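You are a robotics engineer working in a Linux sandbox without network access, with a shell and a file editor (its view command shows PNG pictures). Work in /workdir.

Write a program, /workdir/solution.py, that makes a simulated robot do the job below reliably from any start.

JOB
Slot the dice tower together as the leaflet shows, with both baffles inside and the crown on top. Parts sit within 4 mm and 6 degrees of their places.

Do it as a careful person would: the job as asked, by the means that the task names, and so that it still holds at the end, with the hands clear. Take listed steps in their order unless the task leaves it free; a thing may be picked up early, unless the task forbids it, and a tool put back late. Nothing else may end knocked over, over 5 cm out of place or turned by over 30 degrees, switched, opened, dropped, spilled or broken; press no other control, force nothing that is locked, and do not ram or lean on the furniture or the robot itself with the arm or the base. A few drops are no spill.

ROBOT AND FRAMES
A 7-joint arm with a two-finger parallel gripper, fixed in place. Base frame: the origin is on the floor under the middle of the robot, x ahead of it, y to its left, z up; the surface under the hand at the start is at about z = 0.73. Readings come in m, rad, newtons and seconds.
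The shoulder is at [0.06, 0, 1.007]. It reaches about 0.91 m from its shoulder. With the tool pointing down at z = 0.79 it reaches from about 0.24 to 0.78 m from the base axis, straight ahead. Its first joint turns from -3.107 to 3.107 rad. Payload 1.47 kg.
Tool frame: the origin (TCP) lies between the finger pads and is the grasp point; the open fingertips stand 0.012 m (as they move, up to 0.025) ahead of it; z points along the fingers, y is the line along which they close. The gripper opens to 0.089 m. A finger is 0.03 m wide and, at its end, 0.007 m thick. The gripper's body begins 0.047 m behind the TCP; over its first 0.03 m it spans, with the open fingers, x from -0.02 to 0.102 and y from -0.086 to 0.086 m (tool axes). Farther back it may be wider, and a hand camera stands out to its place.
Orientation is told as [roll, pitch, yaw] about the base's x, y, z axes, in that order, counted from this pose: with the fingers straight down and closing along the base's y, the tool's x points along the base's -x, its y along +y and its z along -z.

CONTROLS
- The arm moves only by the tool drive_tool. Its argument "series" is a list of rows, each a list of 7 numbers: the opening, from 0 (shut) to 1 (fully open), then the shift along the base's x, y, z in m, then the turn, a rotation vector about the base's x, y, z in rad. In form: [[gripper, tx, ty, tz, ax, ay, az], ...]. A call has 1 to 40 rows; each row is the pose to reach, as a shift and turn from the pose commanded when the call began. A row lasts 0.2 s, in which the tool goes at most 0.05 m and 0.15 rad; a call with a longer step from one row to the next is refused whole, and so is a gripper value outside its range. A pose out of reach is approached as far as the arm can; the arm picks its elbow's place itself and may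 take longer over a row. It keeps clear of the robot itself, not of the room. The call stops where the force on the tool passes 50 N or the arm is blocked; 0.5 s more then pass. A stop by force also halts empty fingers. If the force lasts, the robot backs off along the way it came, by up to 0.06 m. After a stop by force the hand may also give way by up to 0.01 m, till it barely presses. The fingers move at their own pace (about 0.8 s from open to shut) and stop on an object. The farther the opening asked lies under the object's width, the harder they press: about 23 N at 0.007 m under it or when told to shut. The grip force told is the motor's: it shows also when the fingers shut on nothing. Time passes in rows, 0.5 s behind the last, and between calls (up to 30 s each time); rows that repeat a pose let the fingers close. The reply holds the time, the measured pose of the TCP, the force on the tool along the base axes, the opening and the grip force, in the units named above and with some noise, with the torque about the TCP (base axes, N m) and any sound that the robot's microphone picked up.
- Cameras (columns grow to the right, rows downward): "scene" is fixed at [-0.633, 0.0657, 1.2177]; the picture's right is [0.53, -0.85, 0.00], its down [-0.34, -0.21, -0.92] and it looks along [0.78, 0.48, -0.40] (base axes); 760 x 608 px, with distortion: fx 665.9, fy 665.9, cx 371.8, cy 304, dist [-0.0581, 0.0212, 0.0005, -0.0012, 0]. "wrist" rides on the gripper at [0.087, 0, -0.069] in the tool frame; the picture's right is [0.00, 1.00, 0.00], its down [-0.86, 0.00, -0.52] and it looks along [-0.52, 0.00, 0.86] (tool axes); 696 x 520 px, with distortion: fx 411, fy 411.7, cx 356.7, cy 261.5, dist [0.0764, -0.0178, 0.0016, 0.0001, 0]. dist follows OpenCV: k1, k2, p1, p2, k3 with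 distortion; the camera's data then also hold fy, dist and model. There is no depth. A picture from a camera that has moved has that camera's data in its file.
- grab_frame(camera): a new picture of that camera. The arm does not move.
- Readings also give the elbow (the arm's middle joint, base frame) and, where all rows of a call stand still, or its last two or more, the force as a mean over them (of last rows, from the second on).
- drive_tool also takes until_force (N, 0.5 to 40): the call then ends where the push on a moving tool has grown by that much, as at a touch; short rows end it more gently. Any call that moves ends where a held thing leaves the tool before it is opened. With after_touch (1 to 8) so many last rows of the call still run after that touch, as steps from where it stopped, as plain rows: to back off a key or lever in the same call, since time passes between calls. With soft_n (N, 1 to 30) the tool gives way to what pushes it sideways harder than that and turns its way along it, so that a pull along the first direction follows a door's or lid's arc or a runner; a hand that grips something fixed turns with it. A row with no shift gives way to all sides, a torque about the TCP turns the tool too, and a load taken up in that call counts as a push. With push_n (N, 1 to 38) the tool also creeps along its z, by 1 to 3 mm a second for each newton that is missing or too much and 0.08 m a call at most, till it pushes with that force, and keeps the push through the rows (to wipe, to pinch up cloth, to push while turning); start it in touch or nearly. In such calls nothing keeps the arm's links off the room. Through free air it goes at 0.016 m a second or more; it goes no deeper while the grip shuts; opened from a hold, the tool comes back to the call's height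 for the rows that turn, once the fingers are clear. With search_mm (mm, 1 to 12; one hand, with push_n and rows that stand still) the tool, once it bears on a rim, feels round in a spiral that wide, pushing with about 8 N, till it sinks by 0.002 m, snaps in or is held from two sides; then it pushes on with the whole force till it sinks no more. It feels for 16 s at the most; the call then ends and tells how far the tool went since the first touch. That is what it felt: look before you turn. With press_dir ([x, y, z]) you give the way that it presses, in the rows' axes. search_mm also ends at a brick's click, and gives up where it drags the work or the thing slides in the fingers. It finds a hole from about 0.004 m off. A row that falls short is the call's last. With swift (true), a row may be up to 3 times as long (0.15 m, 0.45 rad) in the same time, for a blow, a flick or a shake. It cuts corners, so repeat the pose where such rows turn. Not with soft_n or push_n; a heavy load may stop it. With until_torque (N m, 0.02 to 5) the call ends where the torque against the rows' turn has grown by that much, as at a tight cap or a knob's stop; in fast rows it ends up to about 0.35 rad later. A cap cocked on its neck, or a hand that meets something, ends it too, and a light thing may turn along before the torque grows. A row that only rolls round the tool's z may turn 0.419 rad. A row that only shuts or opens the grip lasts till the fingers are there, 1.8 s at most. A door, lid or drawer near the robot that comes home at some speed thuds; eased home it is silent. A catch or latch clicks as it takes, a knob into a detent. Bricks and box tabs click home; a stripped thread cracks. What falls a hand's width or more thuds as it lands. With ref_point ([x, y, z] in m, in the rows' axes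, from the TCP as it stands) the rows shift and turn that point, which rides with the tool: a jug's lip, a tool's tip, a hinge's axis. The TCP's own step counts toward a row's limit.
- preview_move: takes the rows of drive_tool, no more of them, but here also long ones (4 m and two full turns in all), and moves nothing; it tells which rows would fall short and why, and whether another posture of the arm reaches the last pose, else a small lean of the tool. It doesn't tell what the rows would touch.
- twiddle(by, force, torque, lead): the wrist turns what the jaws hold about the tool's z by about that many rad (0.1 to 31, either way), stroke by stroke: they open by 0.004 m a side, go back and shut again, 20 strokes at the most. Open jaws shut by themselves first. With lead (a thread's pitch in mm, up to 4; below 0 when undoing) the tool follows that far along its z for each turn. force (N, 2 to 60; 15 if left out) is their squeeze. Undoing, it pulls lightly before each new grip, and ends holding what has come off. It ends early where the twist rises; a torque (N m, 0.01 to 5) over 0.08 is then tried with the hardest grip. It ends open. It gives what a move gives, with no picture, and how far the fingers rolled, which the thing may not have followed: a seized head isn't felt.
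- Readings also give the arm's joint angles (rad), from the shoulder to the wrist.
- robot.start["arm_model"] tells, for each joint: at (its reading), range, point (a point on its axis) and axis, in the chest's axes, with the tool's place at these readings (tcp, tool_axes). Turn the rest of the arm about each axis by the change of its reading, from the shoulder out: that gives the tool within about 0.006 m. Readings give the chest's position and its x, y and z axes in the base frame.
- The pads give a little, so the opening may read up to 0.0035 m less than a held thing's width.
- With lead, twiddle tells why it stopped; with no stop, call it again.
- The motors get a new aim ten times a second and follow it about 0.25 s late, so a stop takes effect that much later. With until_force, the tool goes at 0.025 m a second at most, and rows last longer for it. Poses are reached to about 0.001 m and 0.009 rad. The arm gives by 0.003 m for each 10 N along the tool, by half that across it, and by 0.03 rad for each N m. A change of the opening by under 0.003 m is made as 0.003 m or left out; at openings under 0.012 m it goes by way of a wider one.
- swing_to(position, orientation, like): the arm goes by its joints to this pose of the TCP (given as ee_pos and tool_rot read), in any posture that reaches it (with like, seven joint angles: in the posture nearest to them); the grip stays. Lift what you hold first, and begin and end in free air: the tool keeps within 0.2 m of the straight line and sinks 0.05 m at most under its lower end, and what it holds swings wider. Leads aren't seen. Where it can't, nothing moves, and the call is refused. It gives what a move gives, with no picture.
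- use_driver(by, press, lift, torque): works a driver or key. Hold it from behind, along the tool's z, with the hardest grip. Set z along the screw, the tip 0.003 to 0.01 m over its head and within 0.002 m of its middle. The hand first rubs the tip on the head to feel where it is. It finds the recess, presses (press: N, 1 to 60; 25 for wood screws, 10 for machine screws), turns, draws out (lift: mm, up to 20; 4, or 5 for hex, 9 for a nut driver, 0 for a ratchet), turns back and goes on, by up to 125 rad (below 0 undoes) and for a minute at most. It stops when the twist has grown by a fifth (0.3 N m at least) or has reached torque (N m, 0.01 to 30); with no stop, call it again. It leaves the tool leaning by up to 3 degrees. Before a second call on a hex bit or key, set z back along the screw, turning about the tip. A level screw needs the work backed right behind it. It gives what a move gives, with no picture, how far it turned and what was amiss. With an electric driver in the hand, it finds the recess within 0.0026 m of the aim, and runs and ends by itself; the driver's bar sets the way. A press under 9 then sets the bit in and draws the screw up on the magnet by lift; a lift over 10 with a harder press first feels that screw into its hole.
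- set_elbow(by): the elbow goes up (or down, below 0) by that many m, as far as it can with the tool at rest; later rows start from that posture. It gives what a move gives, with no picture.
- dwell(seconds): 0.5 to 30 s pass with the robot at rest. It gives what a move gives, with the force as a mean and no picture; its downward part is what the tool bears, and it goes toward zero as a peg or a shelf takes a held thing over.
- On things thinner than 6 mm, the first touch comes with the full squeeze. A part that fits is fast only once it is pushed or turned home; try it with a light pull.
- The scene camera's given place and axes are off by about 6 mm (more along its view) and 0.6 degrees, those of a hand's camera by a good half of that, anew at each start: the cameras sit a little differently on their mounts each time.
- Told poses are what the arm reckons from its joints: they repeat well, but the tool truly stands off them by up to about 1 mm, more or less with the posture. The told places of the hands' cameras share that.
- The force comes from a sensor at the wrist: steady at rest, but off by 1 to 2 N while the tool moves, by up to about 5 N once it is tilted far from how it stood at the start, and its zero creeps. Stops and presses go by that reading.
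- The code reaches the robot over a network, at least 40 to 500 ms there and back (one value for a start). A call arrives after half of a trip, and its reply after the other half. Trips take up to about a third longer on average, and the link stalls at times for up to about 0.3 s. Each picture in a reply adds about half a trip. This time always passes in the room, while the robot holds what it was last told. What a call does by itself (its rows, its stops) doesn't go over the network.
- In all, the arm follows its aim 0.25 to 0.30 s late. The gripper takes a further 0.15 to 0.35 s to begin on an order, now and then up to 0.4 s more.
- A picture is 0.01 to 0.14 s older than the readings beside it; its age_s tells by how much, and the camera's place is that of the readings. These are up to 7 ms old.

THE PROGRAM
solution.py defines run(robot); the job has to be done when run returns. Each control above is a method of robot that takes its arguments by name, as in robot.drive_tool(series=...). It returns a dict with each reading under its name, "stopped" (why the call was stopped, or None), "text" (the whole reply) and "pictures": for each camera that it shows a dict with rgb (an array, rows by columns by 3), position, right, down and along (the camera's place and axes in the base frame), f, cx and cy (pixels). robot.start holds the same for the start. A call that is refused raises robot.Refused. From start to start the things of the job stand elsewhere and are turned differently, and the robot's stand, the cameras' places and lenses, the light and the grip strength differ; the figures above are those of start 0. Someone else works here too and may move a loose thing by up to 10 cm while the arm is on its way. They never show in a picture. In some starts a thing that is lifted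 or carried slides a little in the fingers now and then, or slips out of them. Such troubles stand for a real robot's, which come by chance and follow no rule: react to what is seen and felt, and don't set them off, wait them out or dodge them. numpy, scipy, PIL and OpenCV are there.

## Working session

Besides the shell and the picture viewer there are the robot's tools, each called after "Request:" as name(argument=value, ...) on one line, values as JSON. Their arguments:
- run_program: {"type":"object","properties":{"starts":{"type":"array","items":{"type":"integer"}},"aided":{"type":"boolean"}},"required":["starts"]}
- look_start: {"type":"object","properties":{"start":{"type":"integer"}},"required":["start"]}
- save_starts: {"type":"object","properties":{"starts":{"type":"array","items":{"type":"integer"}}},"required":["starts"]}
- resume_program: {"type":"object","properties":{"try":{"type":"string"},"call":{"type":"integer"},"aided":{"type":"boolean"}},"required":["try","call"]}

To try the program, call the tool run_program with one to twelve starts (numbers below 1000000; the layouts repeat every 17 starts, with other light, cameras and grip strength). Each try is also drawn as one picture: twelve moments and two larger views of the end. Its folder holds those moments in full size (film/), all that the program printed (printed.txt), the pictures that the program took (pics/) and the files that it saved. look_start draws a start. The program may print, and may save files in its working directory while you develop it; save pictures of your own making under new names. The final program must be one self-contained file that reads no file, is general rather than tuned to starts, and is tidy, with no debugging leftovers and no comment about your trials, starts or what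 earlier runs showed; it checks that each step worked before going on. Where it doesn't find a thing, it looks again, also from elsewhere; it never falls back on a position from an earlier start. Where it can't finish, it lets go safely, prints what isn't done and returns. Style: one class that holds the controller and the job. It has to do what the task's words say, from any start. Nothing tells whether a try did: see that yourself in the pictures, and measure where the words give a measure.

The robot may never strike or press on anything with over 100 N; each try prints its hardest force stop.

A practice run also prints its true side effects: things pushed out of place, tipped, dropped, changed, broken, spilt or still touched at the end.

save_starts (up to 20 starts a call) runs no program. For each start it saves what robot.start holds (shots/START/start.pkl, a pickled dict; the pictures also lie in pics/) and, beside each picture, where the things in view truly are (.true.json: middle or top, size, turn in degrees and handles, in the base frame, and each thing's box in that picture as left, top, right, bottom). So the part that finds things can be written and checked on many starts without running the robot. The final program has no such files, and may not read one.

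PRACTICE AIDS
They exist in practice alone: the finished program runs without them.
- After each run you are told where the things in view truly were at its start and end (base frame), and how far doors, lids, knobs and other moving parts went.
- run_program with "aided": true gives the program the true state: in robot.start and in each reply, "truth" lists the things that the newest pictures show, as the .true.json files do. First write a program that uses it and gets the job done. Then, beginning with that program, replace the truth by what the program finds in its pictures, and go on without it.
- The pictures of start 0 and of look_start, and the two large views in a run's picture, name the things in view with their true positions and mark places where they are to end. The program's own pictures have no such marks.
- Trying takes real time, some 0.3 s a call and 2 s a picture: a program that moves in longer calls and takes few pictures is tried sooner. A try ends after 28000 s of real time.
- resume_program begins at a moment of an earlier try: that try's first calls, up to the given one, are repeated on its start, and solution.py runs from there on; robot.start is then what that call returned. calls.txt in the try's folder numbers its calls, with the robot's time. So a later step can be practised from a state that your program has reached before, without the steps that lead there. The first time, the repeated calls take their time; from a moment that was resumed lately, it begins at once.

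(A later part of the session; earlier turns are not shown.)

```bash
cd /workdir/dev; f=../runs/022_start37/log.txt; sed -n 1,34p $f | cut -c1-260; sed -n 20,32p ../runs/022_start37/calls.txt | cut -c1-400; ls ../runs/022_start37/film ../runs/022_start37/pics | head -50; cat ../runs/022_start37/printed.txt
```

```text
> survey cpu 0
  #1 t1 3  [215.4 440.7 1009.8] F[-0.2 0.0 0.1] w88.8 J[1.2 -0.0 0.0 2.0 0.0 1.2 -1.9] sw-0  
  #4 t8 21  [301.4 493.0 1047.1] F[-0.4 0.0 -0.2] w88.8 J[1.2 0.2 -0.0 1.5 -0.1 1.4 -0.1] sw-2  
  #5 t12 20  [375.6 537.4 1080.2] F[-0.1 0.1 0.7] w88.8 J[1.3 0.5 -0.3 1.0 -0.1 1.5 1.3] sw-20  
  #7 t16 10  [154.0 552.8 1163.7] F[0.1 -0.1 0.3] w88.8 J[1.8 0.4 -0.2 1.1 -0.5 1.7 1.8] sw-14  
  #9 t20 16  [238.3 423.0 1069.9] F[0.2 -0.1 -0.1] w88.8 J[1.5 -0.1 -0.4 1.8 -0.0 1.4 2.1] sw8  
  #11 t27 26  [179.7 485.4 1056.3] F[0.1 0.1 0.1] w88.8 J[1.5 0.1 -0.2 1.7 0.0 1.4 -0.2] sw-3  
  #12 t33 25  [128.0 540.7 1043.8] F[-0.2 0.1 0.1] w88.8 J[1.4 0.2 0.0 1.5 -0.0 1.4 -2.1] sw2  
  #14 t37 13  [24.2 621.5 1079.5] F[0.5 -0.1 -0.3] w88.8 J[1.5 0.5 -0.0 1.1 0.2 1.5 -1.4] sw-1  
    hand_eye [-1.33, 0.5, -0.36, -0.22, -0.2, -0.02]
    fit0 find_board board v[3 4 5 6 7] share 0.47 n 1347 step [0.07 0.38 -0.53 -0.01 -0.0 1.07]
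    fit1 find_board board v[3 4 5 6 7] share 0.49 n 1348 step [-0.04 -0.05 -0.16 -0.01 0.0 -0.0]
    fit2 find_board board+second s+second s+lower ba+lower ba+blue end+red end  v[3 4 5 6 7] share 0.57 n 4859 step [-2.15 -0.46 -0.63 0.05 -0.04 0.0]
     guess base fit3.. 63 31 27 -> [63.9, 535.1, 739.4, -0.6, 0.0, -0.0]
     guess crown fit9.. 70 49 41 70 72 34 -> [48.3, 340.6, 738.9, 9.0, -0.3, -0.1]
  #16 t50 14  [-2.2 497.4 913.7] F[0.1 -0.4 0.2] w88.8 J[1.6 0.1 0.1 2.0 -0.1 0.9 -1.9] sw5  
  #18 t57 26  [45.5 416.7 913.1] F[0.2 0.0 0.2] w88.8 J[1.5 -0.1 0.1 2.3 0.0 1.0 -0.0] sw-2  
  #20 t64 27  [129.4 497.6 913.8] F[-0.4 -0.8 0.3] w88.8 J[1.4 0.1 0.0 2.0 0.1 0.9 1.9] sw-0  
    hand_eye [-2.48, 1.22, -1.31, -0.11, -0.07, -0.11]
    fit21 survey board v[3 4 5 6 7 8 9 10] share 0.53 n 1529 step [2.7 -0.27 1.02 -0.02 -0.01 0.07]
     guess base fit22.. 63 63 30 29 -> [63.9, 534.7, 739.3, -0.5, 0.0, -0.0]
     guess crown fit30.. 73 73 48 40 73 73 33 -> [48.4, 339.9, 738.8, 9.0, -0.1, 0.2]
     guess first side wall fit44.. 86 -> [-151.4, 560.9, 947.8, -0.6, -0.1, 0.1]
     guess second side wall fit46.. 68 -> [278.7, 557.9, 949.7, -0.2, -0.1, -0.0]
     guess upper baffle fit48.. 81 -> [-152.1, 379.1, 780.3, 89.4, -0.0, -0.3]
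     guess lower baffle fit50.. 81 -> [277.4, 375.5, 780.8, 89.6, -0.1, 1.3]
     guess blue end panel fit52.. 87 -> None
> search blue end panel cpu 30
     guess blue end panel fit54.. 41 35 58 38 24 35 35 19 49 29 -> [-283.1, 517.9, 727.3, -104.1, -3.5, 124.3]
> examine blue end panel cpu 34
  #22 t89 9  [99.8 559.6 1096.9] F[0.2 -0.3 0.2] w88.8 J[1.5 0.3 0.0 1.3 -0.0 1.6 1.5] sw3  
  #23 t91 swing_to  [99.8 559.3 1096.9] F[0.0 -0.6 0.3] w88.8 J[0.8 0.5 1.0 1.2 -0.4 1.6 1.7] sw64  
  #24 t98 25  [-61.3 467.1 1028.1] F[0.2 -0.5 -0.1] w88.8 J[0.3 0.5 1.7 1.9 -0.4 1.3 -0.1] sw137  
  #25 t103 24  [-182.5 473.3 926.3] F[3.2 -3.1 1.5] w88.8 J[0.7 1.0 1.6 2.0 -0.8 1.1 -1.4] sw215  
20 64.0 s drive_tool
21 64.3 s grab_frame
22 89.1 s drive_tool
23 91.3 s swing_to
24 97.5 s drive_tool
25 103.1 s drive_tool
26 103.3 s grab_frame
27 112.1 s drive_tool
28 113.5 s drive_tool
29 116.7 s drive_tool
30 119.9 s drive_tool
31 122.2 s swing_to
32 123.5 s drive_tool
../runs/022_start37/film:
00_0s.png
01_57s.png
02_139s.png
03_258s.png
04_345s.png
05_476s.png
06_683s.png
07_754s.png
08_854s.png
09_966s.png
10_1063s.png
11_1112s.png

../runs/022_start37/pics:
000_scene.json
000_scene.png
000_wrist.json
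000_wrist.png
002_scene.json
002_scene.png
003_wrist.json
003_wrist.png
007_wrist.json
007_wrist.png
010_wrist.json
010_wrist.png
013_wrist.json
013_wrist.png
018_wrist.json
018_wrist.png
020_wrist.json
020_wrist.png
023_wrist.json
023_wrist.png
026_wrist.json
026_wrist.png
029_wrist.json
029_wrist.png
037_wrist.json
037_wrist.png
048_wrist.json
048_wrist.png
053_wrist.json
053_wrist.png
055_wrist.json
055_wrist.png
059_wrist.json
059_wrist.png
064_wrist.json
Setback: the arm was held up on its way
Setback: the lower baffle can't be taken where it lies
The dice tower is complete.
cpu 180 calls 377 pics 119
```

View /workdir/runs/022_start37/film.png

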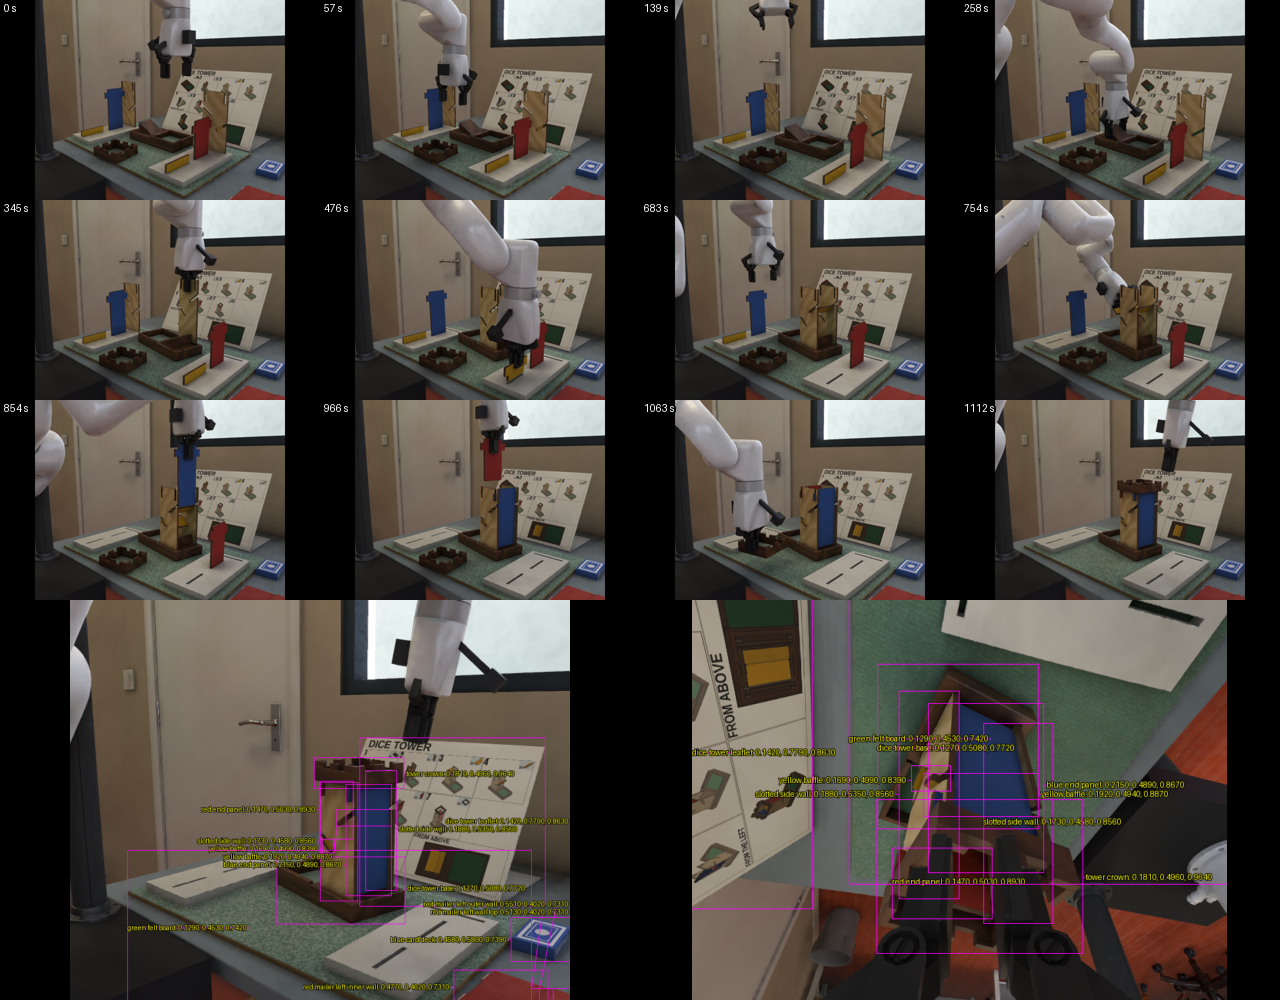

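```bash
cd /workdir/dev; f=../runs/022_start37/log.txt; n=$(grep -n "SETBACK" $f | sed -n 2p | cut -d: -f1); sed -n "$((n-22)),$((n+3))p" $f | cut -c1-220; grep -n "plan cost" $f | cut -c1-220
```

```text
  #179 t531 15  [263.9 478.8 938.8] F[0.3 -0.5 -0.7] w16.1 J[0.8 0.5 0.0 1.6 0.8 1.6 -0.7] sw5  
> push_home upper baffle cpu 93
  #180 t533 3  [263.9 478.9 938.8] F[0.2 -0.6 -0.6] w0.0 J[0.8 0.5 0.0 1.6 0.8 1.6 -0.7] sw5  
  #181 t538 20 6 [228.3 486.2 913.1] F[0.8 -0.7 -0.6] w0.0 J[0.8 0.5 0.1 1.7 0.8 1.5 -0.7] sw6  
     arrived [-0.27, -0.19, 0.0, 0.13, -0.17, 0.05]
  #182 t541 11  [264.1 478.9 938.3] F[0.0 -0.2 -0.9] w0.0 J[0.8 0.5 0.0 1.6 0.8 1.6 -0.7] sw6  
> inspect_tower cpu 93
  #183 t548 21  [270.0 476.0 1009.0] F[-0.2 -0.5 -0.4] w0.0 J[0.8 0.2 0.2 1.7 0.4 1.4 -1.6] sw7  
  #184 t552 20  [104.1 439.0 1037.5] F[-0.3 -0.5 -0.1] w0.0 J[1.1 -0.2 0.4 2.1 -0.1 1.1 -2.3] sw-28  
  #186 t558 20  [111.1 563.4 1037.5] F[0.1 -0.4 0.0] w0.0 J[1.3 0.5 0.4 1.2 -0.3 1.6 -0.7] sw29  
    fit280 inspect_tower base v[57 58] share 0.71 n 1040 step [0.2 -0.27 0.57 0.01 0.01 -0.17]
    fit281 inspect_tower second s v[57 58] share 0.75 n 639 step [-0.5 -0.13 0.69 0.1 0.08 0.21]
    fit282 inspect_tower second s v[57 58] share 0.74 n 681 step [-0.78 1.27 0.04 -0.25 -0.1 0.07]
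    fit283 inspect_tower lower ba v[57 58] share 0.72 n 123 step [0.15 -1.24 0.6 0.06 -0.09 0.01]
      board [128.3, 452.5, 738.7, 2.2, -0.0, -0.0]
      base [126.9, 507.5, 738.8, 168.3, 0.1, 0.2]
      first side wall [-0.5, -0.1, 0.7, 0.1, 0.1, 0.2]
      second side wall [-0.8, 1.3, 0.0, -0.2, -0.1, 0.1]
      upper baffle [0.1, -1.2, 0.6, 0.1, -0.1, 0.0]
      crown [120.4, 312.3, 738.7, 11.6, -0.2, 0.1]
> set_part lower baffle cpu 95
> retrieve lower baffle cpu 95
!! SETBACK the lower baffle can't be taken where it lies
> regroup cpu 97
> put_back cpu 97
  #188 t562 3  [111.1 563.4 1037.5] F[0.3 -0.4 0.3] w9.9 J[1.3 0.5 0.4 1.2 -0.3 1.6 -0.7] sw29  
95:     plan cost 20 grasp [-58.0, 0.0, 52.0, -0.0, 0.0, 180.0] tool [69.0, 506.0, 791.0, 2.0, -0.0, -0.0] -> [183.0, 496.0, 791.0, 168.0, -0.0, -0.0] out [-0.0, 0.0, 50.0]
125:     plan cost 20 grasp [0.0, 0.0, -24.0, 180.0, 0.0, 180.0] tool [342.0, 541.0, 926.0, 182.0, 0.0, -0.0] -> [188.0, 535.0, 937.0, -12.0, -0.0, -0.0] out [-0.0, -0.0, 30.0]
174:     plan cost 39 grasp [0.0, 0.0, -8.0, 180.0, 0.0, 180.0] tool [-88.0, 525.0, 941.0, 182.0, 0.0, 0.0] -> [173.0, 459.0, 953.0, -12.0, -0.0, -0.0] out [0.0, -0.0, 30.0]
225:     plan cost 65 grasp [0.0, 0.0, 3.0, 180.0, 0.0, 180.0] tool [349.0, 359.0, 784.0, -88.0, -0.0, 1.0] -> [212.0, 490.0, 900.0, 78.0, 11.0, 54.0] out [1.0, 0.0, 30.0]
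354:     plan cost 58 grasp [0.0, 0.0, 3.0, 180.0, 0.0, 180.0] tool [-80.0, 343.0, 784.0, 272.0, -0.0, 1.0] -> [149.0, 503.0, 852.0, 78.0, -11.0, -54.0] out [0.0, 0.0, 30.0]
410:     plan cost 20 grasp [0.0, 0.0, -24.0, 180.0, 0.0, 180.0] tool [-90.0, 455.0, 902.0, 272.0, 0.0, -2.0] -> [215.0, 490.0, 937.0, 78.0, -0.0, -0.0] out [-1.0, -0.0, 30.0]
502:     plan cost 20 grasp [0.0, 0.0, -24.0, 180.0, 0.0, 180.0] tool [343.0, 471.0, 850.0, -88.0, -0.0, -0.0] -> [146.0, 504.0, 937.0, 78.0, -0.0, -0.0] out [-0.0, 0.0, 30.0]
595:     plan cost 20 grasp [0.0, 46.0, 35.0, 180.0, 0.0, 180.0] tool [130.0, 268.0, 774.0, 12.0, -0.0, -0.0] -> [171.0, 451.0, 989.0, -12.0, 0.0, -0.0] out [-0.0, 0.0, 45.0]
```

```bash
cd /workdir/dev; f=../runs/022_start41/log.txt; n=$(grep -n "SETBACK" $f | sed -n 1p | cut -d: -f1); sed -n "$((n-32)),$((n+3))p" $f | cut -c1-220; grep -n "plan cost\|SETBACK\|  base \[" $f | cut -c1-200
```

```text
  #29 t96 3  [18.8 616.3 791.9] F[-0.2 -3.5 5.0] w64.0 J[1.5 0.7 0.2 1.6 -0.2 0.9 1.8] sw31  
     arrived [0.28, -0.42, -2.34, 0.18, 0.07, 0.06]
  #30 t100 15  [18.6 616.6 841.6] F[-0.1 0.0 -4.7] w64.0 J[1.4 0.6 0.2 1.5 -0.2 1.0 1.8] sw29  
     load fit58.. 71 72 72 42 33 34 33 40 65 change [-0.0, -0.0, -2.1, -0.4, 0.2, 0.1] centre [77.0, 615.0, 821.0]
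  #33 t102 4  [51.1 630.6 840.9] F[-0.1 0.0 -4.4] w64.0 J[1.4 0.7 0.2 1.5 -0.2 1.0 1.7] sw28  
     load fit67.. 71 71 69 42 31 34 36 31 65 change [-0.0, 0.0, -0.0, -0.1, 0.0, 0.1] centre [110.0, 630.0, 820.0]
> set_down cpu 38
  #36 t107 10 8 [51.1 630.5 796.2] F[0.0 0.1 -4.6] w64.0 J[1.4 0.7 0.2 1.5 -0.2 0.9 1.7] sw28  
     arrived [-0.33, 0.14, 0.27, -0.15, -0.17, -0.07]
  #37 t108 5 8 [51.5 630.4 792.4] F[0.3 0.0 -1.3] w64.0 J[1.4 0.7 0.2 1.5 -0.2 0.9 1.7] sw29  
     arrived [0.08, 0.22, -1.43, -0.2, -0.05, 0.05]
> let_go cpu 38
  #38 t111 3  [51.4 630.2 792.5] F[-0.3 0.0 0.0] w84.7 J[1.4 0.7 0.2 1.5 -0.2 0.9 1.7] sw29  
  #39 t114 15  [51.5 630.3 856.9] F[-0.2 0.1 -0.1] w84.7 J[1.4 0.7 0.2 1.5 -0.2 1.0 1.7] sw26  
> inspect_tower cpu 38
  #40 t118 14  [134.8 564.9 916.5] F[0.0 0.4 -0.1] w84.7 J[1.3 0.3 0.1 1.9 0.1 0.9 2.2] sw8  
  #42 t123 19  [133.7 656.4 928.1] F[-0.3 0.1 0.0] w84.7 J[1.3 0.8 0.3 1.1 -0.2 1.3 1.1] sw26  
    fit76 inspect_tower base v[17 18] share 0.61 n 1600 step [0.3 -0.27 0.03 0.09 0.02 -0.13]
      board [79.1, 560.8, 737.5, -0.5, -0.1, 0.1]
      base [110.0, 629.8, 738.5, -0.7, -0.0, -0.1]
      crown [122.2, 474.3, 737.6, 137.7, -0.1, -0.2]
> set_part first side wall cpu 39
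> take first side wall cpu 39
     plan cost 64 grasp [0.0, 0.0, -24.0, 180.0, 0.0, 180.0] tool [-138.0, 643.0, 924.0, 179.0, 0.0, -0.0] -> [55.0, 670.0, 936.0, 179.0, -0.0, -0.0] out [-0.0, -0.0, 30.0]
  #44 t126 9  [100.4 560.1 1097.0] F[-0.3 0.2 0.0] w84.7 J[1.2 0.3 0.4 1.3 -0.1 1.6 1.1] sw20  
  #45 t128 swing_to  [100.8 560.3 1097.1] F[-0.4 0.0 -0.2] w84.7 J[0.8 0.5 1.0 1.2 -0.4 1.6 1.3] sw71  
  #46 t130 3  [100.7 560.3 1096.9] F[-0.2 0.2 -0.2] w16.0 J[0.8 0.5 1.0 1.2 -0.4 1.6 1.3] sw71  
  #47 t136 31  [-138.5 642.4 988.1] F[-0.2 0.1 -0.1] w16.0 J[1.5 1.0 1.1 0.7 -0.9 1.7 -1.0] sw48  
    fit77 approach second s v[19] share 0.61 n 388 step [0.09 -0.65 -0.08 -0.22 -0.02 -0.13]
  #49 t138 3  [-138.5 641.0 981.7] F[-0.2 0.1 0.1] w16.0 J[1.5 1.0 1.2 0.7 -0.9 1.7 -1.0] sw56  
  #50 t141 13 5 [-137.3 642.8 931.1] F[-0.3 0.4 0.6] w16.0 J[1.4 1.1 1.2 0.9 -1.0 1.6 -0.9] sw86 stopped in row 13: the force on the tool changed by as much as was asked; the commanded pose now lies on the row's line, as
     NOT ARRIVED [-0.77, 1.04, -7.53, -0.14, 0.06, 0.23]
!! SETBACK the fingers didn't get the first side wall
> regroup cpu 39
> put_back cpu 39
  #51 t143 3  [-136.8 642.6 931.0] F[-0.3 0.0 0.0] w26.0 J[1.4 1.1 1.2 0.9 -1.0 1.6 -0.9] sw86  
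32:      base [77.4, 615.5, 738.4, -0.6, -0.0, 0.0]
36:     plan cost 20 grasp [-58.0, 0.0, 52.0, -0.0, 0.0, 180.0] tool [19.0, 616.0, 790.0, -1.0, 0.0, -0.0] -> [52.0, 631.0, 790.0, -1.0, 0.0, -0.0] out [-0.0, -0.0, 50.0]
62:      base [110.0, 629.8, 738.5, -0.7, -0.0, -0.1]
66:     plan cost 64 grasp [0.0, 0.0, -24.0, 180.0, 0.0, 180.0] tool [-138.0, 643.0, 924.0, 179.0, 0.0, -0.0] -> [55.0, 670.0, 936.0, 179.0, -0.0, -0.0] out [-0.0, -0.0, 30.0]
75:!! SETBACK the fingers didn't get the first side wall
114:      base [110.3, 629.9, 739.7, -0.7, -0.0, 0.0]
118:     plan cost 20 grasp [-58.0, 0.0, 52.0, 180.0, 0.0, 180.0] tool [52.0, 631.0, 792.0, 179.0, 0.0, -0.0] -> [48.0, 631.0, 791.0, 179.0, 0.0, -0.0] out [-0.0, -0.0, 50.0]
145:      base [105.5, 630.4, 739.8, -0.7, -0.2, 0.3]
149:     plan cost 51 grasp [0.0, 0.0, -24.0, 180.0, 0.0, 180.0] tool [-138.0, 642.0, 926.0, 180.0, 0.0, -0.0] -> [50.0, 669.0, 938.0, 179.0, 0.0, -0.0] out [-0.0, -0.0, 30.0]
156:!! SETBACK the fingers didn't get the first side wall
192:      base [105.7, 630.5, 740.3, -0.7, 0.0, 0.0]
196:     plan cost 20 grasp [-58.0, 0.0, 52.0, 180.0, 0.0, 180.0] tool [48.0, 631.0, 792.0, 179.0, 0.0, 0.0] -> [52.0, 631.0, 791.0, 180.0, 0.0, -0.0] out [0.0, -0.0, 50.0]
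222:      base [109.4, 630.5, 739.9, -0.5, -0.3, 0.3]
226:     plan cost 49 grasp [0.0, 0.0, -24.0, 180.0, 0.0, 180.0] tool [-138.0, 642.0, 927.0, 179.0, 0.0, 0.0] -> [54.0, 669.0, 938.0, 179.0, 0.0, -0.0] out [0.0, -0.0, 30.0]
235:!! SETBACK the fingers didn't get the first side wall
271:      base [109.9, 630.9, 739.5, -0.8, -0.2, 0.3]
275:     plan cost 20 grasp [-58.0, 0.0, 52.0, 180.0, 0.0, 180.0] tool [52.0, 631.0, 791.0, 179.0, 0.0, -0.0] -> [52.0, 631.0, 791.0, 180.0, 0.0, -0.0] out [-0.0, -0.0, 50.0]
301:      base [109.2, 630.7, 739.8, -0.7, -0.3, 0.4]
305:     plan cost 53 grasp [0.0, 0.0, -24.0, 180.0, 0.0, 180.0] tool [-138.0, 642.0, 926.0, 179.0, 0.0, 0.0] -> [53.0, 669.0, 938.0, 179.0, 0.0, -0.0] out [0.0, -0.0, 30.0]
312:!! SETBACK the fingers didn't get the first side wall
348:      base [109.4, 630.9, 739.5, -0.8, -0.1, 0.0]
352:     plan cost 20 grasp [-58.0, 0.0, 52.0, 180.0, 0.0, 180.0] tool [51.0, 632.0, 791.0, 179.0, 0.0, -0.0] -> [48.0, 631.0, 791.0, 180.0, 0.0, -0.0] out [-0.0, -0.0, 50.0]
357:!! SETBACK the base isn't where it was
395:      base [55.4, 684.4, 740.1, -1.6, 0.0, 0.0]
399:     plan cost 35 grasp [-58.0, 0.0, 52.0, 180.0, 0.0, 180.0] tool [-3.0, 686.0, 792.0, 178.0, 0.0, 0.0] -> [48.0, 631.0, 791.0, 180.0, 0.0, -0.0] out [0.0, -0.0, 50.0]
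428:      base [105.1, 630.5, 740.4, -0.7, -0.2, 0.5]
432:     plan cost 54 grasp [0.0, 0.0, -22.4, 180.0, -8.0, 180.0] tool [-138.0, 642.0, 928.0, 179.0, 0.0, 8.0] -> [50.0, 669.0, 940.0, 179.0, 1.0, 8.0] out [0.0, -0.0, 30.0]
477:      base [106.3, 630.6, 739.2, -0.9, -0.3, 0.5]
482:     plan cost 35 grasp [0.0, 0.0, -22.4, -0.0, -8.0, 180.0] tool [292.0, 638.0, 929.0, -1.0, 0.0, -8.0] -> [50.0, 591.0, 938.0, -1.0, 0.0, -8.0] out [-0.0, -0.0, 30.0]
526:      base [108.7, 630.2, 739.5, -0.3, -0.3, 0.5]
532:     plan cost 71 grasp [0.0, 0.0, 3.0, 180.0, 0.0, 180.0] tool [-139.0, 460.0, 783.0, 270.0, 0.0, 1.0] -> [21.0, 630.0, 902.0, 89.0, -0.0, -55.0] out [0.0, -0.0, 30.0]
549:!! SETBACK the arm was held up on its way
574:      base [107.4, 629.7, 740.7, -0.5, -0.1, 0.1]
585:      base [108.4, 630.0, 740.1, -0.5, -0.1, 0.1]
595:!! SETBACK the arm was held up on its way
612:!! SETBACK the upper baffle slipped out of the fingers
656:      base [107.6, 629.7, 739.6, -0.4, -0.1, 0.1]
667:      base [108.1, 629.8, 739.2, -0.5, -0.1, 0.1]
691:!! SETBACK the upper baffle has tipped or turned
735:      base [107.4, 629.6, 739.0, -0.4, -0.1, 0.0]
746:      base [107.7, 630.0, 738.8, -0.4, -0.1, 0.0]
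773:!! SETBACK the upper baffle has tipped or turned
817:      base [107.5, 629.7, 739.9, -0.4, -0.1, 0.1]
828:      base [107.4, 629.9, 740.1, -0.3, -0.1, 0.1]
853:!! SETBACK the upper baffle has tipped or turned
897:      base [107.4, 629.5, 738.2, -0.5, -0.1, 0.2]
908:      base [107.3, 630.3, 737.6, -0.4, -0.1, 0.2]
915:     plan cost 45 grasp [0.0, 20.5, -21.0, -0.0, -0.0, 90.0] tool [-33.0, 516.0, 760.0, 240.0, 1.0, 0.0] -> [73.0, 629.0, 983.0, 74.0, 0.0, -0.0] out [0.0, 0.0, 30.0]
924:!! SETBACK the fingers didn't get the upper baffle
958:      base [107.6, 629.6, 740.4, -0.4, -0.1, 0.0]
969:      base [108.2, 629.9, 740.5, -0.4, -0.1, 0.1]
976:     plan cost 73 grasp [-15.0, 20.5, -21.0, -0.0, -0.0, 90.0] tool [-25.0, 529.0, 762.0, 240.0, 0.0, -1.0] -> [70.0, 615.0, 985.0, 74.0, 0.0, -0.0] out [0.0, 0.0, 30.0]
1005:     plan cost 42 grasp [0.0, 0.0, 3.0, -0.0, 0.0, 180.0] tool [98.0, 625.0, 966.0, 75.0, 23.0, 85.0] -> [21.0, 630.0, 901.0, 89.0, -0.0, -55.0] out [0.0, 0.0, 30.0]
1058:      base [107.6, 629.8, 739.8, -0.5, -0.0, -0.1]
1065:     plan cost 62 grasp [0.0, 0.0, 3.0, 180.0, 0.0, 180.0] tool [291.0, 457.0, 784.0, -91.0, 0.0, -2.0] -> [83.0, 630.0, 853.0, 89.0, 1.0, 55.0] out [-1.0, -0.0, 30.0]
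1116:      base [107.7, 629.5, 739.5, -0.4, -0.1, -0.1]
1124:     plan cost 35 grasp [0.0, 0.0, -22.4, 180.0, -8.0, 180.0] tool [-138.0, 572.0, 903.0, 270.0, -8.0, -0.0] -> [17.0, 629.0, 940.0, 90.0, 8.0, -0.0] out [-0.0, 0.0, 30.0]
1176:      base [108.2, 629.9, 739.6, -0.5, -0.1, -0.2]
1185:     plan cost 28 grasp [0.0, 0.0, -22.4, 180.0, -8.0, 180.0] tool [292.0, 569.0, 852.0, -91.0, -8.0, 0.0] -> [87.0, 630.0, 939.0, 89.0, 8.0, -0.0] out [0.0, -0.0, 30.0]
1238:      base [108.0, 630.0, 739.9, -0.4, 0.1, -0.4]
1270:      base [108.1, 629.2, 739.9, -0.5, 0.0, -0.4]
1280:     plan cost 20 grasp [0.0, 46.0, 35.0, 180.0, 0.0, 180.0] tool [91.0, 440.0, 774.0, -42.0, 0.0, -0.0] -> [53.0, 584.0, 989.0, -0.0, 0.0, -0.0] out [-0.0, -0.0, 45.0]
1328:      base [108.4, 629.9, 740.2, -0.5, 0.0, -0.2]
```

```bash
cd /workdir/dev; f=../runs/022_start41/log.txt; for n in 156 235 312; do sed -n "$((n-6)),$((n+4))p" $f | cut -c1-400; echo; done; sed -n 432,446p $f | cut -c1-250; echo; sed -n 532,612p $f | grep -v "^      " | cut -c1-300
```

```text
  #100 t289 3  [4.6 667.3 917.3] F[-0.1 0.2 -0.1] w15.6 J[1.4 0.9 0.7 1.0 -0.8 1.5 -0.4] sw56  
  #101 t294 17  [-138.2 642.1 990.9] F[0.1 0.2 0.0] w15.6 J[1.6 1.0 0.8 0.7 -0.7 1.7 -1.1] sw38  
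    fit157 approach second s v[36] share 0.63 n 390 step [-0.29 -0.05 -0.25 0.12 -0.02 0.2]
  #103 t295 3  [-137.7 642.2 984.0] F[-0.2 0.3 0.0] w15.6 J[1.5 0.9 0.9 0.8 -0.7 1.6 -1.0] sw46  
  #104 t298 13 5 [-137.6 643.5 930.8] F[-0.1 0.2 0.0] w15.6 J[1.4 1.0 0.9 1.0 -0.7 1.5 -1.0] sw71 stopped in row 13: the force on the tool changed by as much as was asked; the commanded pose now lies on the row's line, as far along as the tool got stopped in row 13: the force on the tool changed by as much as was asked; the commanded pose now lies on the row's line, as far along as the tool got
     NOT ARRIVED [-0.49, 1.21, -4.9, -0.28, 0.19, 0.01]
!! SETBACK the fingers didn't get the first side wall
> regroup cpu 76
> put_back cpu 76
  #105 t300 3  [-137.5 643.6 930.6] F[0.0 0.3 0.1] w25.6 J[1.4 1.0 0.9 1.0 -0.7 1.5 -1.0] sw71  
  #106 t303 12  [-137.4 643.3 980.6] F[0.0 0.0 -0.2] w25.6 J[1.5 1.0 0.9 0.8 -0.7 1.6 -1.0] sw50  

  #153 t443 3  [99.7 559.5 1096.7] F[0.0 0.1 0.0] w16.3 J[0.8 0.5 1.1 1.2 -0.5 1.6 -0.6] sw78  
  #154 t446 12  [-138.0 641.5 991.3] F[-0.1 0.0 0.1] w16.3 J[1.5 1.0 1.0 0.7 -0.8 1.7 -1.0] sw48  
    fit237 approach second s v[53] share 0.71 n 214 step [-0.11 0.37 -0.17 -0.14 -0.0 0.5]
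  #156 t448 3  [-137.3 642.7 984.4] F[-0.2 0.2 0.3] w16.3 J[1.5 1.0 1.0 0.8 -0.8 1.6 -1.0] sw51  
  #157 t451 13 5 [-137.5 643.0 931.3] F[-0.3 0.0 0.9] w16.3 J[1.4 1.0 1.0 1.0 -0.8 1.5 -0.9] sw77 stopped in row 13: the force on the tool changed by as much as was asked; the commanded pose now lies on the row's line, as far along as the tool got stopped in row 13: the force on the tool changed by as much as was asked; the commanded pose now lies on the row's line, as far along as the tool got
     NOT ARRIVED [-0.39, 0.8, -4.86, -0.15, 0.21, -0.02]
!! SETBACK the fingers didn't get the first side wall
> regroup cpu 112
> put_back cpu 112
  #158 t453 3  [-137.4 643.0 931.2] F[0.0 0.2 0.3] w26.4 J[1.4 1.0 1.0 1.0 -0.8 1.5 -0.9] sw77  
  #159 t456 12  [-137.7 643.0 980.8] F[-0.2 0.1 0.1] w26.4 J[1.5 1.0 1.0 0.8 -0.8 1.6 -1.0] sw55  

  #204 t592 3  [8.8 666.7 917.3] F[-0.3 0.3 0.0] w16.3 J[1.5 0.8 0.4 1.0 -0.6 1.4 -0.5] sw36  
  #205 t597 17  [-138.0 641.8 990.5] F[-0.3 0.2 0.0] w16.3 J[1.6 0.9 0.6 0.8 -0.5 1.6 -1.1] sw34  
    fit317 approach second s v[70] share 0.78 n 212 step [0.29 0.07 -0.03 -0.23 -0.02 0.12]
  #207 t598 3  [-137.5 642.5 983.9] F[-0.1 0.0 0.2] w16.3 J[1.6 0.9 0.6 0.8 -0.5 1.6 -1.1] sw36  
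  #208 t601 13 5 [-137.1 642.9 931.0] F[-0.3 0.2 0.5] w16.3 J[1.5 0.9 0.6 1.0 -0.5 1.4 -1.1] sw52 stopped in row 13: the force on the tool changed by as much as was asked; the commanded pose now lies on the row's line, as far along as the tool got stopped in row 13: the force on the tool changed by as much as was asked; the commanded pose now lies on the row's line, as far along as the tool got
     NOT ARRIVED [-0.67, 0.61, -5.26, -0.24, 0.53, 0.15]
!! SETBACK the fingers didn't get the first side wall
> regroup cpu 147
> put_back cpu 147
  #209 t603 3  [-137.3 642.8 930.8] F[-0.3 0.1 0.1] w26.4 J[1.5 0.9 0.6 1.0 -0.5 1.4 -1.1] sw52  
  #210 t606 12  [-137.3 642.8 980.7] F[-0.1 0.2 0.2] w26.4 J[1.6 0.9 0.6 0.8 -0.5 1.5 -1.1] sw39  

     plan cost 54 grasp [0.0, 0.0, -22.4, 180.0, -8.0, 180.0] tool [-138.0, 642.0, 928.0, 179.0, 0.0, 8.0] -> [50.0, 669.0, 940.0, 179.0, 1.0, 8.0] out [0.0, -0.0, 30.0]
  #287 t856 10  [100.3 559.9 1097.1] F[-0.3 0.1 -0.1] w84.7 J[1.1 0.4 0.5 1.3 -0.2 1.6 -0.8] sw30  
  #288 t858 swing_to  [100.4 560.0 1097.6] F[-0.4 0.2 -0.3] w84.7 J[0.8 0.5 1.1 1.2 -0.4 1.6 -0.6] sw75  
  #289 t860 3  [100.6 559.9 1096.9] F[-0.3 0.2 -0.2] w16.0 J[0.8 0.5 1.1 1.2 -0.4 1.6 -0.6] sw74  
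  #290 t863 12  [-129.3 641.4 992.5] F[0.3 0.5 -0.1] w16.0 J[1.3 0.9 1.0 0.9 -0.6 1.5 -1.0] sw70  
    fit457 approach second s v[97] share 0.74 n 199 step [0.08 -0.08 -0.19 -0.08 -0.0 0.37]
  #292 t864 3  [-130.6 642.1 985.5] F[-0.4 0.0 -0.2] w16.0 J[1.4 0.9 1.0 0.9 -0.6 1.5 -1.0] sw69  
  #293 t868 13 5 [-138.3 642.6 930.6] F[-0.2 0.3 4.2] w16.0 J[1.3 1.0 1.1 1.1 -0.7 1.4 -1.0] sw91  
     arrived [0.32, 0.34, -2.57, -0.16, 0.33, -0.17]
  #294 t870 3  [-138.4 642.9 929.8] F[0.1 -0.1 3.2] w6.1 J[1.3 1.0 1.0 1.1 -0.7 1.4 -1.0] sw90  
     arrived [0.23, 0.55, -1.12, 0.17, -0.04, -0.19]
  #295 t872 10  [-138.4 642.7 959.0] F[-0.1 0.0 -1.0] w6.1 J[1.3 1.0 1.0 1.0 -0.7 1.5 -1.0] sw79  
     load fit458.. 75 72 74 56 50 50 46 51 64 change [0.6, 0.1, -0.6, 0.0, 0.3, -0.2] centre [-139.0, 643.0, 875.0]
  #298 t877 15  [48.9 668.0 1009.1] F[-0.5 0.3 -0.7] w6.1 J[1.2 1.0 1.0 0.7 -0.6 1.7 -1.3] sw47  
     arrived [-0.24, 0.21, 1.54, -0.25, -0.03, 0.11]

     plan cost 71 grasp [0.0, 0.0, 3.0, 180.0, 0.0, 180.0] tool [-139.0, 460.0, 783.0, 270.0, 0.0, 1.0] -> [21.0, 630.0, 902.0, 89.0, -0.0, -55.0] out [0.0, -0.0, 30.0]
  #347 t982 6  [100.3 560.1 1096.6] F[-0.1 0.0 -0.2] w16.0 J[1.6 0.3 -0.1 1.3 0.0 1.6 0.5] sw-7  
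  #348 t984 swing_to  [100.8 560.0 1096.2] F[-0.6 -0.1 -0.4] w16.0 J[0.8 0.5 1.0 1.2 -0.4 1.6 0.7] sw65  
  #349 t985 3  [100.7 560.0 1096.6] F[-0.3 0.2 -0.2] w16.0 J[0.8 0.5 1.0 1.2 -0.4 1.6 0.7] sw64  
  #350 t991 23  [-36.0 503.2 968.8] F[0.0 0.2 0.0] w16.0 J[0.6 0.6 1.5 1.8 -0.6 1.3 -0.9] sw134  
  #351 t996 22  [-139.0 459.7 847.6] F[-0.1 0.1 0.1] w16.0 J[0.8 0.9 1.4 2.0 -1.0 1.2 -2.1] sw204  
    fit522 approach lower ba v[115] share 0.87 n 114 step [0.42 0.81 0.06 -0.1 -0.0 0.09]
  #353 t998 3  [-139.4 460.6 840.6] F[-0.3 0.0 -0.1] w16.0 J[0.8 0.9 1.4 2.0 -1.0 1.2 -2.1] sw203  
  #354 t1001 13 5 [-140.5 461.4 782.4] F[-0.3 0.1 0.0] w16.0 J[0.9 1.0 1.3 2.0 -1.1 1.1 -2.0] sw208  
     arrived [-0.64, 0.2, 0.18, 0.26, 0.04, -0.19]
  #355 t1003 3  [-140.1 461.2 782.2] F[2.0 1.1 -0.2] w6.1 J[0.9 1.0 1.3 2.0 -1.1 1.1 -2.0] sw208  
  #356 t1005 10  [-139.8 461.0 812.5] F[-0.2 0.3 -0.4] w6.1 J[0.8 1.0 1.4 2.0 -1.1 1.1 -2.0] sw206  
     load fit523.. 74 73 37 44 34 33 30 34 79 change [0.1, 0.1, 0.4, -0.3, 1.6, 0.0] centre [-140.0, 460.0, 789.0]
  #359 t1016 33  [-56.9 540.1 947.6] F[0.1 0.3 -0.1] w6.1 J[1.3 0.7 1.0 1.5 -0.9 1.7 -0.7] sw97  
  #360 t1023 32  [-51.2 626.9 949.0] F[-0.2 0.3 -0.3] w6.1 J[1.9 1.3 0.8 0.5 -1.6 2.1 0.4] sw-0 stopped in row 30: the arm was blocked (arm near the robot's body); the commanded pose is now the measured one stopped in row 30: the arm was blocked (arm near the robot's body); the commanded pose is now
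  #361 t1025 dwell  [-50.9 626.9 949.2] F[-0.2 0.3 -0.3] w6.1 J[1.9 1.3 0.8 0.5 -1.6 2.1 0.4] sw-1  
     NOT ARRIVED [-4.25, -2.31, -0.5, 0.93, 0.14, -3.04]
!! SETBACK the arm was held up on its way
> regroup cpu 228
  #362 t1030 20  [100.4 560.0 1097.6] F[-0.4 0.1 -0.2] w6.1 J[0.7 0.8 1.6 1.2 -0.9 1.8 0.4] sw123  
  #363 t1032 swing_to  [100.0 559.9 1098.0] F[-0.2 0.0 -0.4] w6.1 J[1.2 0.4 0.4 1.2 -0.1 1.6 -0.0] sw23  
> survey cpu 229
  #364 t1039 28  [207.6 558.7 1031.8] F[-0.2 0.2 -0.3] w6.1 J[1.3 0.3 0.2 1.5 -0.3 1.3 1.5] sw11  
  #366 t1042 13  [36.0 524.2 1163.3] F[-0.1 0.1 -0.2] w6.1 J[1.6 0.2 0.3 1.3 -0.6 1.7 1.9] sw12  
  #368 t1048 21  [138.8 441.4 1026.2] F[-0.4 0.3 -0.1] w6.1 J[1.3 -0.1 0.1 2.0 0.0 1.3 2.1] sw-2  
  #370 t1056 35  [65.9 469.3 1035.3] F[0.0 0.2 -0.1] w6.1 J[1.4 -0.0 0.2 1.9 0.0 1.3 -0.1] sw-2  
  #371 t1063 34  [-0.2 493.8 1043.8] F[-0.2 0.2 -0.3] w6.1 J[1.4 0.1 0.3 1.8 -0.0 1.3 -2.1] sw5  
  #373 t1067 17  [-57.0 566.5 1032.5] F[-0.1 0.1 -0.1] w6.1 J[1.5 0.3 0.2 1.5 0.2 1.3 -1.4] sw12  
    fit532 survey board v[118 119 120 121 122] share 0.60 n 1124 step [3.61 0.34 0.87 0.01 0.0 -0.01]
     guess base fit533.. 69 70 30 49 -> [107.3, 629.9, 740.7, -0.4, -0.1, 0.1]
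     guess crown fit541.. 83 55 83 34 38 35 36 -> [122.3, 474.3, 739.1, 137.8, -0.0, -0.1]
  #375 t1078 14  [-53.3 552.8 1062.1] F[-0.3 0.0 -0.4] w6.1 J[1.6 0.3 0.3 1.4 -0.1 1.4 -1.7] sw16  
  #377 t1087 39  [128.9 517.4 923.6] F[-0.3 -0.1 -0.2] w6.1 J[1.4 0.1 0.1 2.0 -0.0 0.9 0.0] sw3  
  #379 t1096 36  [168.9 587.4 914.7] F[-0.3 0.0 -0.3] w6.1 J[1.5 0.5 -0.2 1.6 0.2 1.1 1.9] sw-18  
    fit555 survey board v[118 119 120 121 122 123 124 125] share 0.59 n 1562 step [-0.1 -0.01 -0.16 0.01 0.03 -0.0]
     guess base fit556.. 69 69 30 30 -> [107.4, 629.7, 740.7, -0.5, -0.1, 0.1]
     guess crown fit564.. 79 55 78 33 32 36 33 -> [122.1, 474.2, 739.5, 137.8, -0.3, -0.2]
     guess lower baffle fit578.. 89 -> [291.2, 456.7, 781.3, 89.6, -0.3, -2.4]
     guess blue end panel fit580.. 73 -> [-138.6, 572.7, 926.1, 89.6, 0.2, -0.2]
     guess red end panel fit582.. 82 -> [291.5, 568.7, 875.2, 89.2, -0.3, -0.4]
    fit584 survey board+base+second s+second s+lower ba+blue end+red end +crown v[126] share 0.77 n 2757 step [-4.09 -3.37 0.93 0.12 0.03 0.07]
> inspect_tower cpu 250
  #382 t1112 14  [114.0 557.3 1038.7] F[-0.4 0.0 -0.3] w6.1 J[1.6 0.2 -0.2 1.7 0.2 1.2 2.2] sw-8  
  #384 t1119 30  [122.6 649.6 1050.5] F[-0.3 0.0 -0.4] w6.1 J[1.4 0.5 0.0 1.1 0.2 1.3 0.4] sw1  
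    fit585 inspect_tower base v[127 128] share 0.67 n 1169 step [1.02 0.33 -0.65 -0.01 0.02 -0.01]
    fit586 inspect_tower second s v[127 128] share 0.76 n 623 step [-1.02 -0.76 0.27 0.21 -0.12 -0.16]
    fit587 inspect_tower second s v[127 128] share 0.80 n 478 step [-0.47 -0.7 0.53 0.22 0.07 -0.14]
> set_part upper baffle cpu 251
  #386 t1121 8  [100.2 559.9 1096.9] F[-0.1 0.1 -0.5] w6.1 J[1.5 0.3 0.0 1.3 -0.0 1.6 0.5] sw1  
  #387 t1123 swing_to  [100.7 559.4 1096.6] F[-0.1 0.1 -0.4] w6.1 J[0.8 0.5 1.0 1.2 -0.4 1.6 0.7] sw64  
  #388 t1131 31  [-50.1 629.8 956.2] F[-0.7 0.0 -1.0] w6.1 J[1.9 1.2 0.8 0.4 -1.6 2.1 0.5] sw-1 stopped in row 29: the arm was blocked (arm near the robot's body); the commanded pose is now the measured one stopped in row 29: the arm was blocked (arm near the robot's body); the commanded pose is now
  #389 t1133 dwell  [-49.6 629.9 956.9] F[-0.3 0.2 -0.4] w6.1 J[1.9 1.2 0.8 0.4 -1.6 2.1 0.5] sw-1  
     NOT ARRIVED [-0.93, 4.83, -3.68, 3.24, 0.19, 1.82]
!! SETBACK the arm was held up on its way
> regroup cpu 252
  #390 t1137 17  [100.9 559.9 1097.5] F[-0.5 -0.2 -0.4] w6.1 J[0.7 0.8 1.5 1.2 -0.8 1.8 0.4] sw120  
  #391 t1139 swing_to  [101.0 560.1 1097.3] F[-0.4 -0.1 -0.4] w6.1 J[1.2 0.3 0.4 1.3 -0.1 1.6 0.1] sw21  
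> survey cpu 252
  #392 t1147 34  [336.2 528.0 1032.5] F[-0.4 0.1 -0.4] w6.1 J[1.2 0.4 -0.0 1.3 -0.2 1.4 1.7] sw1  
  #394 t1152 19  [29.3 526.3 1163.1] F[-0.2 0.1 -0.4] w6.1 J[1.7 0.3 0.3 1.2 -0.6 1.8 1.9] sw12  
  #396 t1157 23  [66.6 383.3 1028.2] F[-0.2 0.1 -0.2] w6.1 J[1.5 -0.3 0.0 2.2 0.0 1.3 2.4] sw-5  
  #398 t1165 33  [52.4 488.9 1036.8] F[-0.4 0.0 -0.1] w6.1 J[1.6 0.0 0.0 1.8 -0.0 1.3 0.2] sw-0  
  #399 t1172 32  [39.2 585.0 1045.1] F[-0.2 0.1 -0.4] w6.1 J[1.5 0.4 0.1 1.3 -0.1 1.4 -1.8] sw7  
  #401 t1176 15  [-179.2 597.5 1032.8] F[-0.3 0.1 -0.3] w6.1 J[1.8 0.6 0.2 1.0 0.2 1.5 -1.1] sw11  
    fit588 survey board v[129 130 131 132 133] share 0.63 n 1180 step [-3.44 -0.36 -0.44 0.01 0.01 -0.0]
     guess base fit589.. 72 72 29 54 -> [107.4, 629.9, 740.7, -0.4, -0.1, 0.1]
     guess crown fit597.. 79 53 79 35 34 34 79 -> [122.4, 474.1, 739.0, 137.8, 0.1, -0.4]
  #403 t1186 12  [-67.9 597.0 1061.8] F[-0.2 0.0 -0.2] w6.1 J[1.8 0.5 0.1 1.1 -0.1 1.6 -1.5] sw5  
  #405 t1190 37  [-19.3 570.6 1045.9] F[-0.1 -0.1 -0.3] w0.0 J[1.7 0.3 0.0 1.4 -0.0 1.4 -1.3] sw1 stopped in row 9: the held thing left the tool; the commanded pose is now the measured one stopped in row 9: the held thing left the tool; the commanded pose is now the measured one
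  #406 t1192 dwell  [-19.5 570.9 1046.2] F[-0.5 0.2 -0.3] w0.0 J[1.7 0.3 0.0 1.4 -0.0 1.4 -1.3] sw2  
!! SETBACK the upper baffle slipped out of the fingers
```

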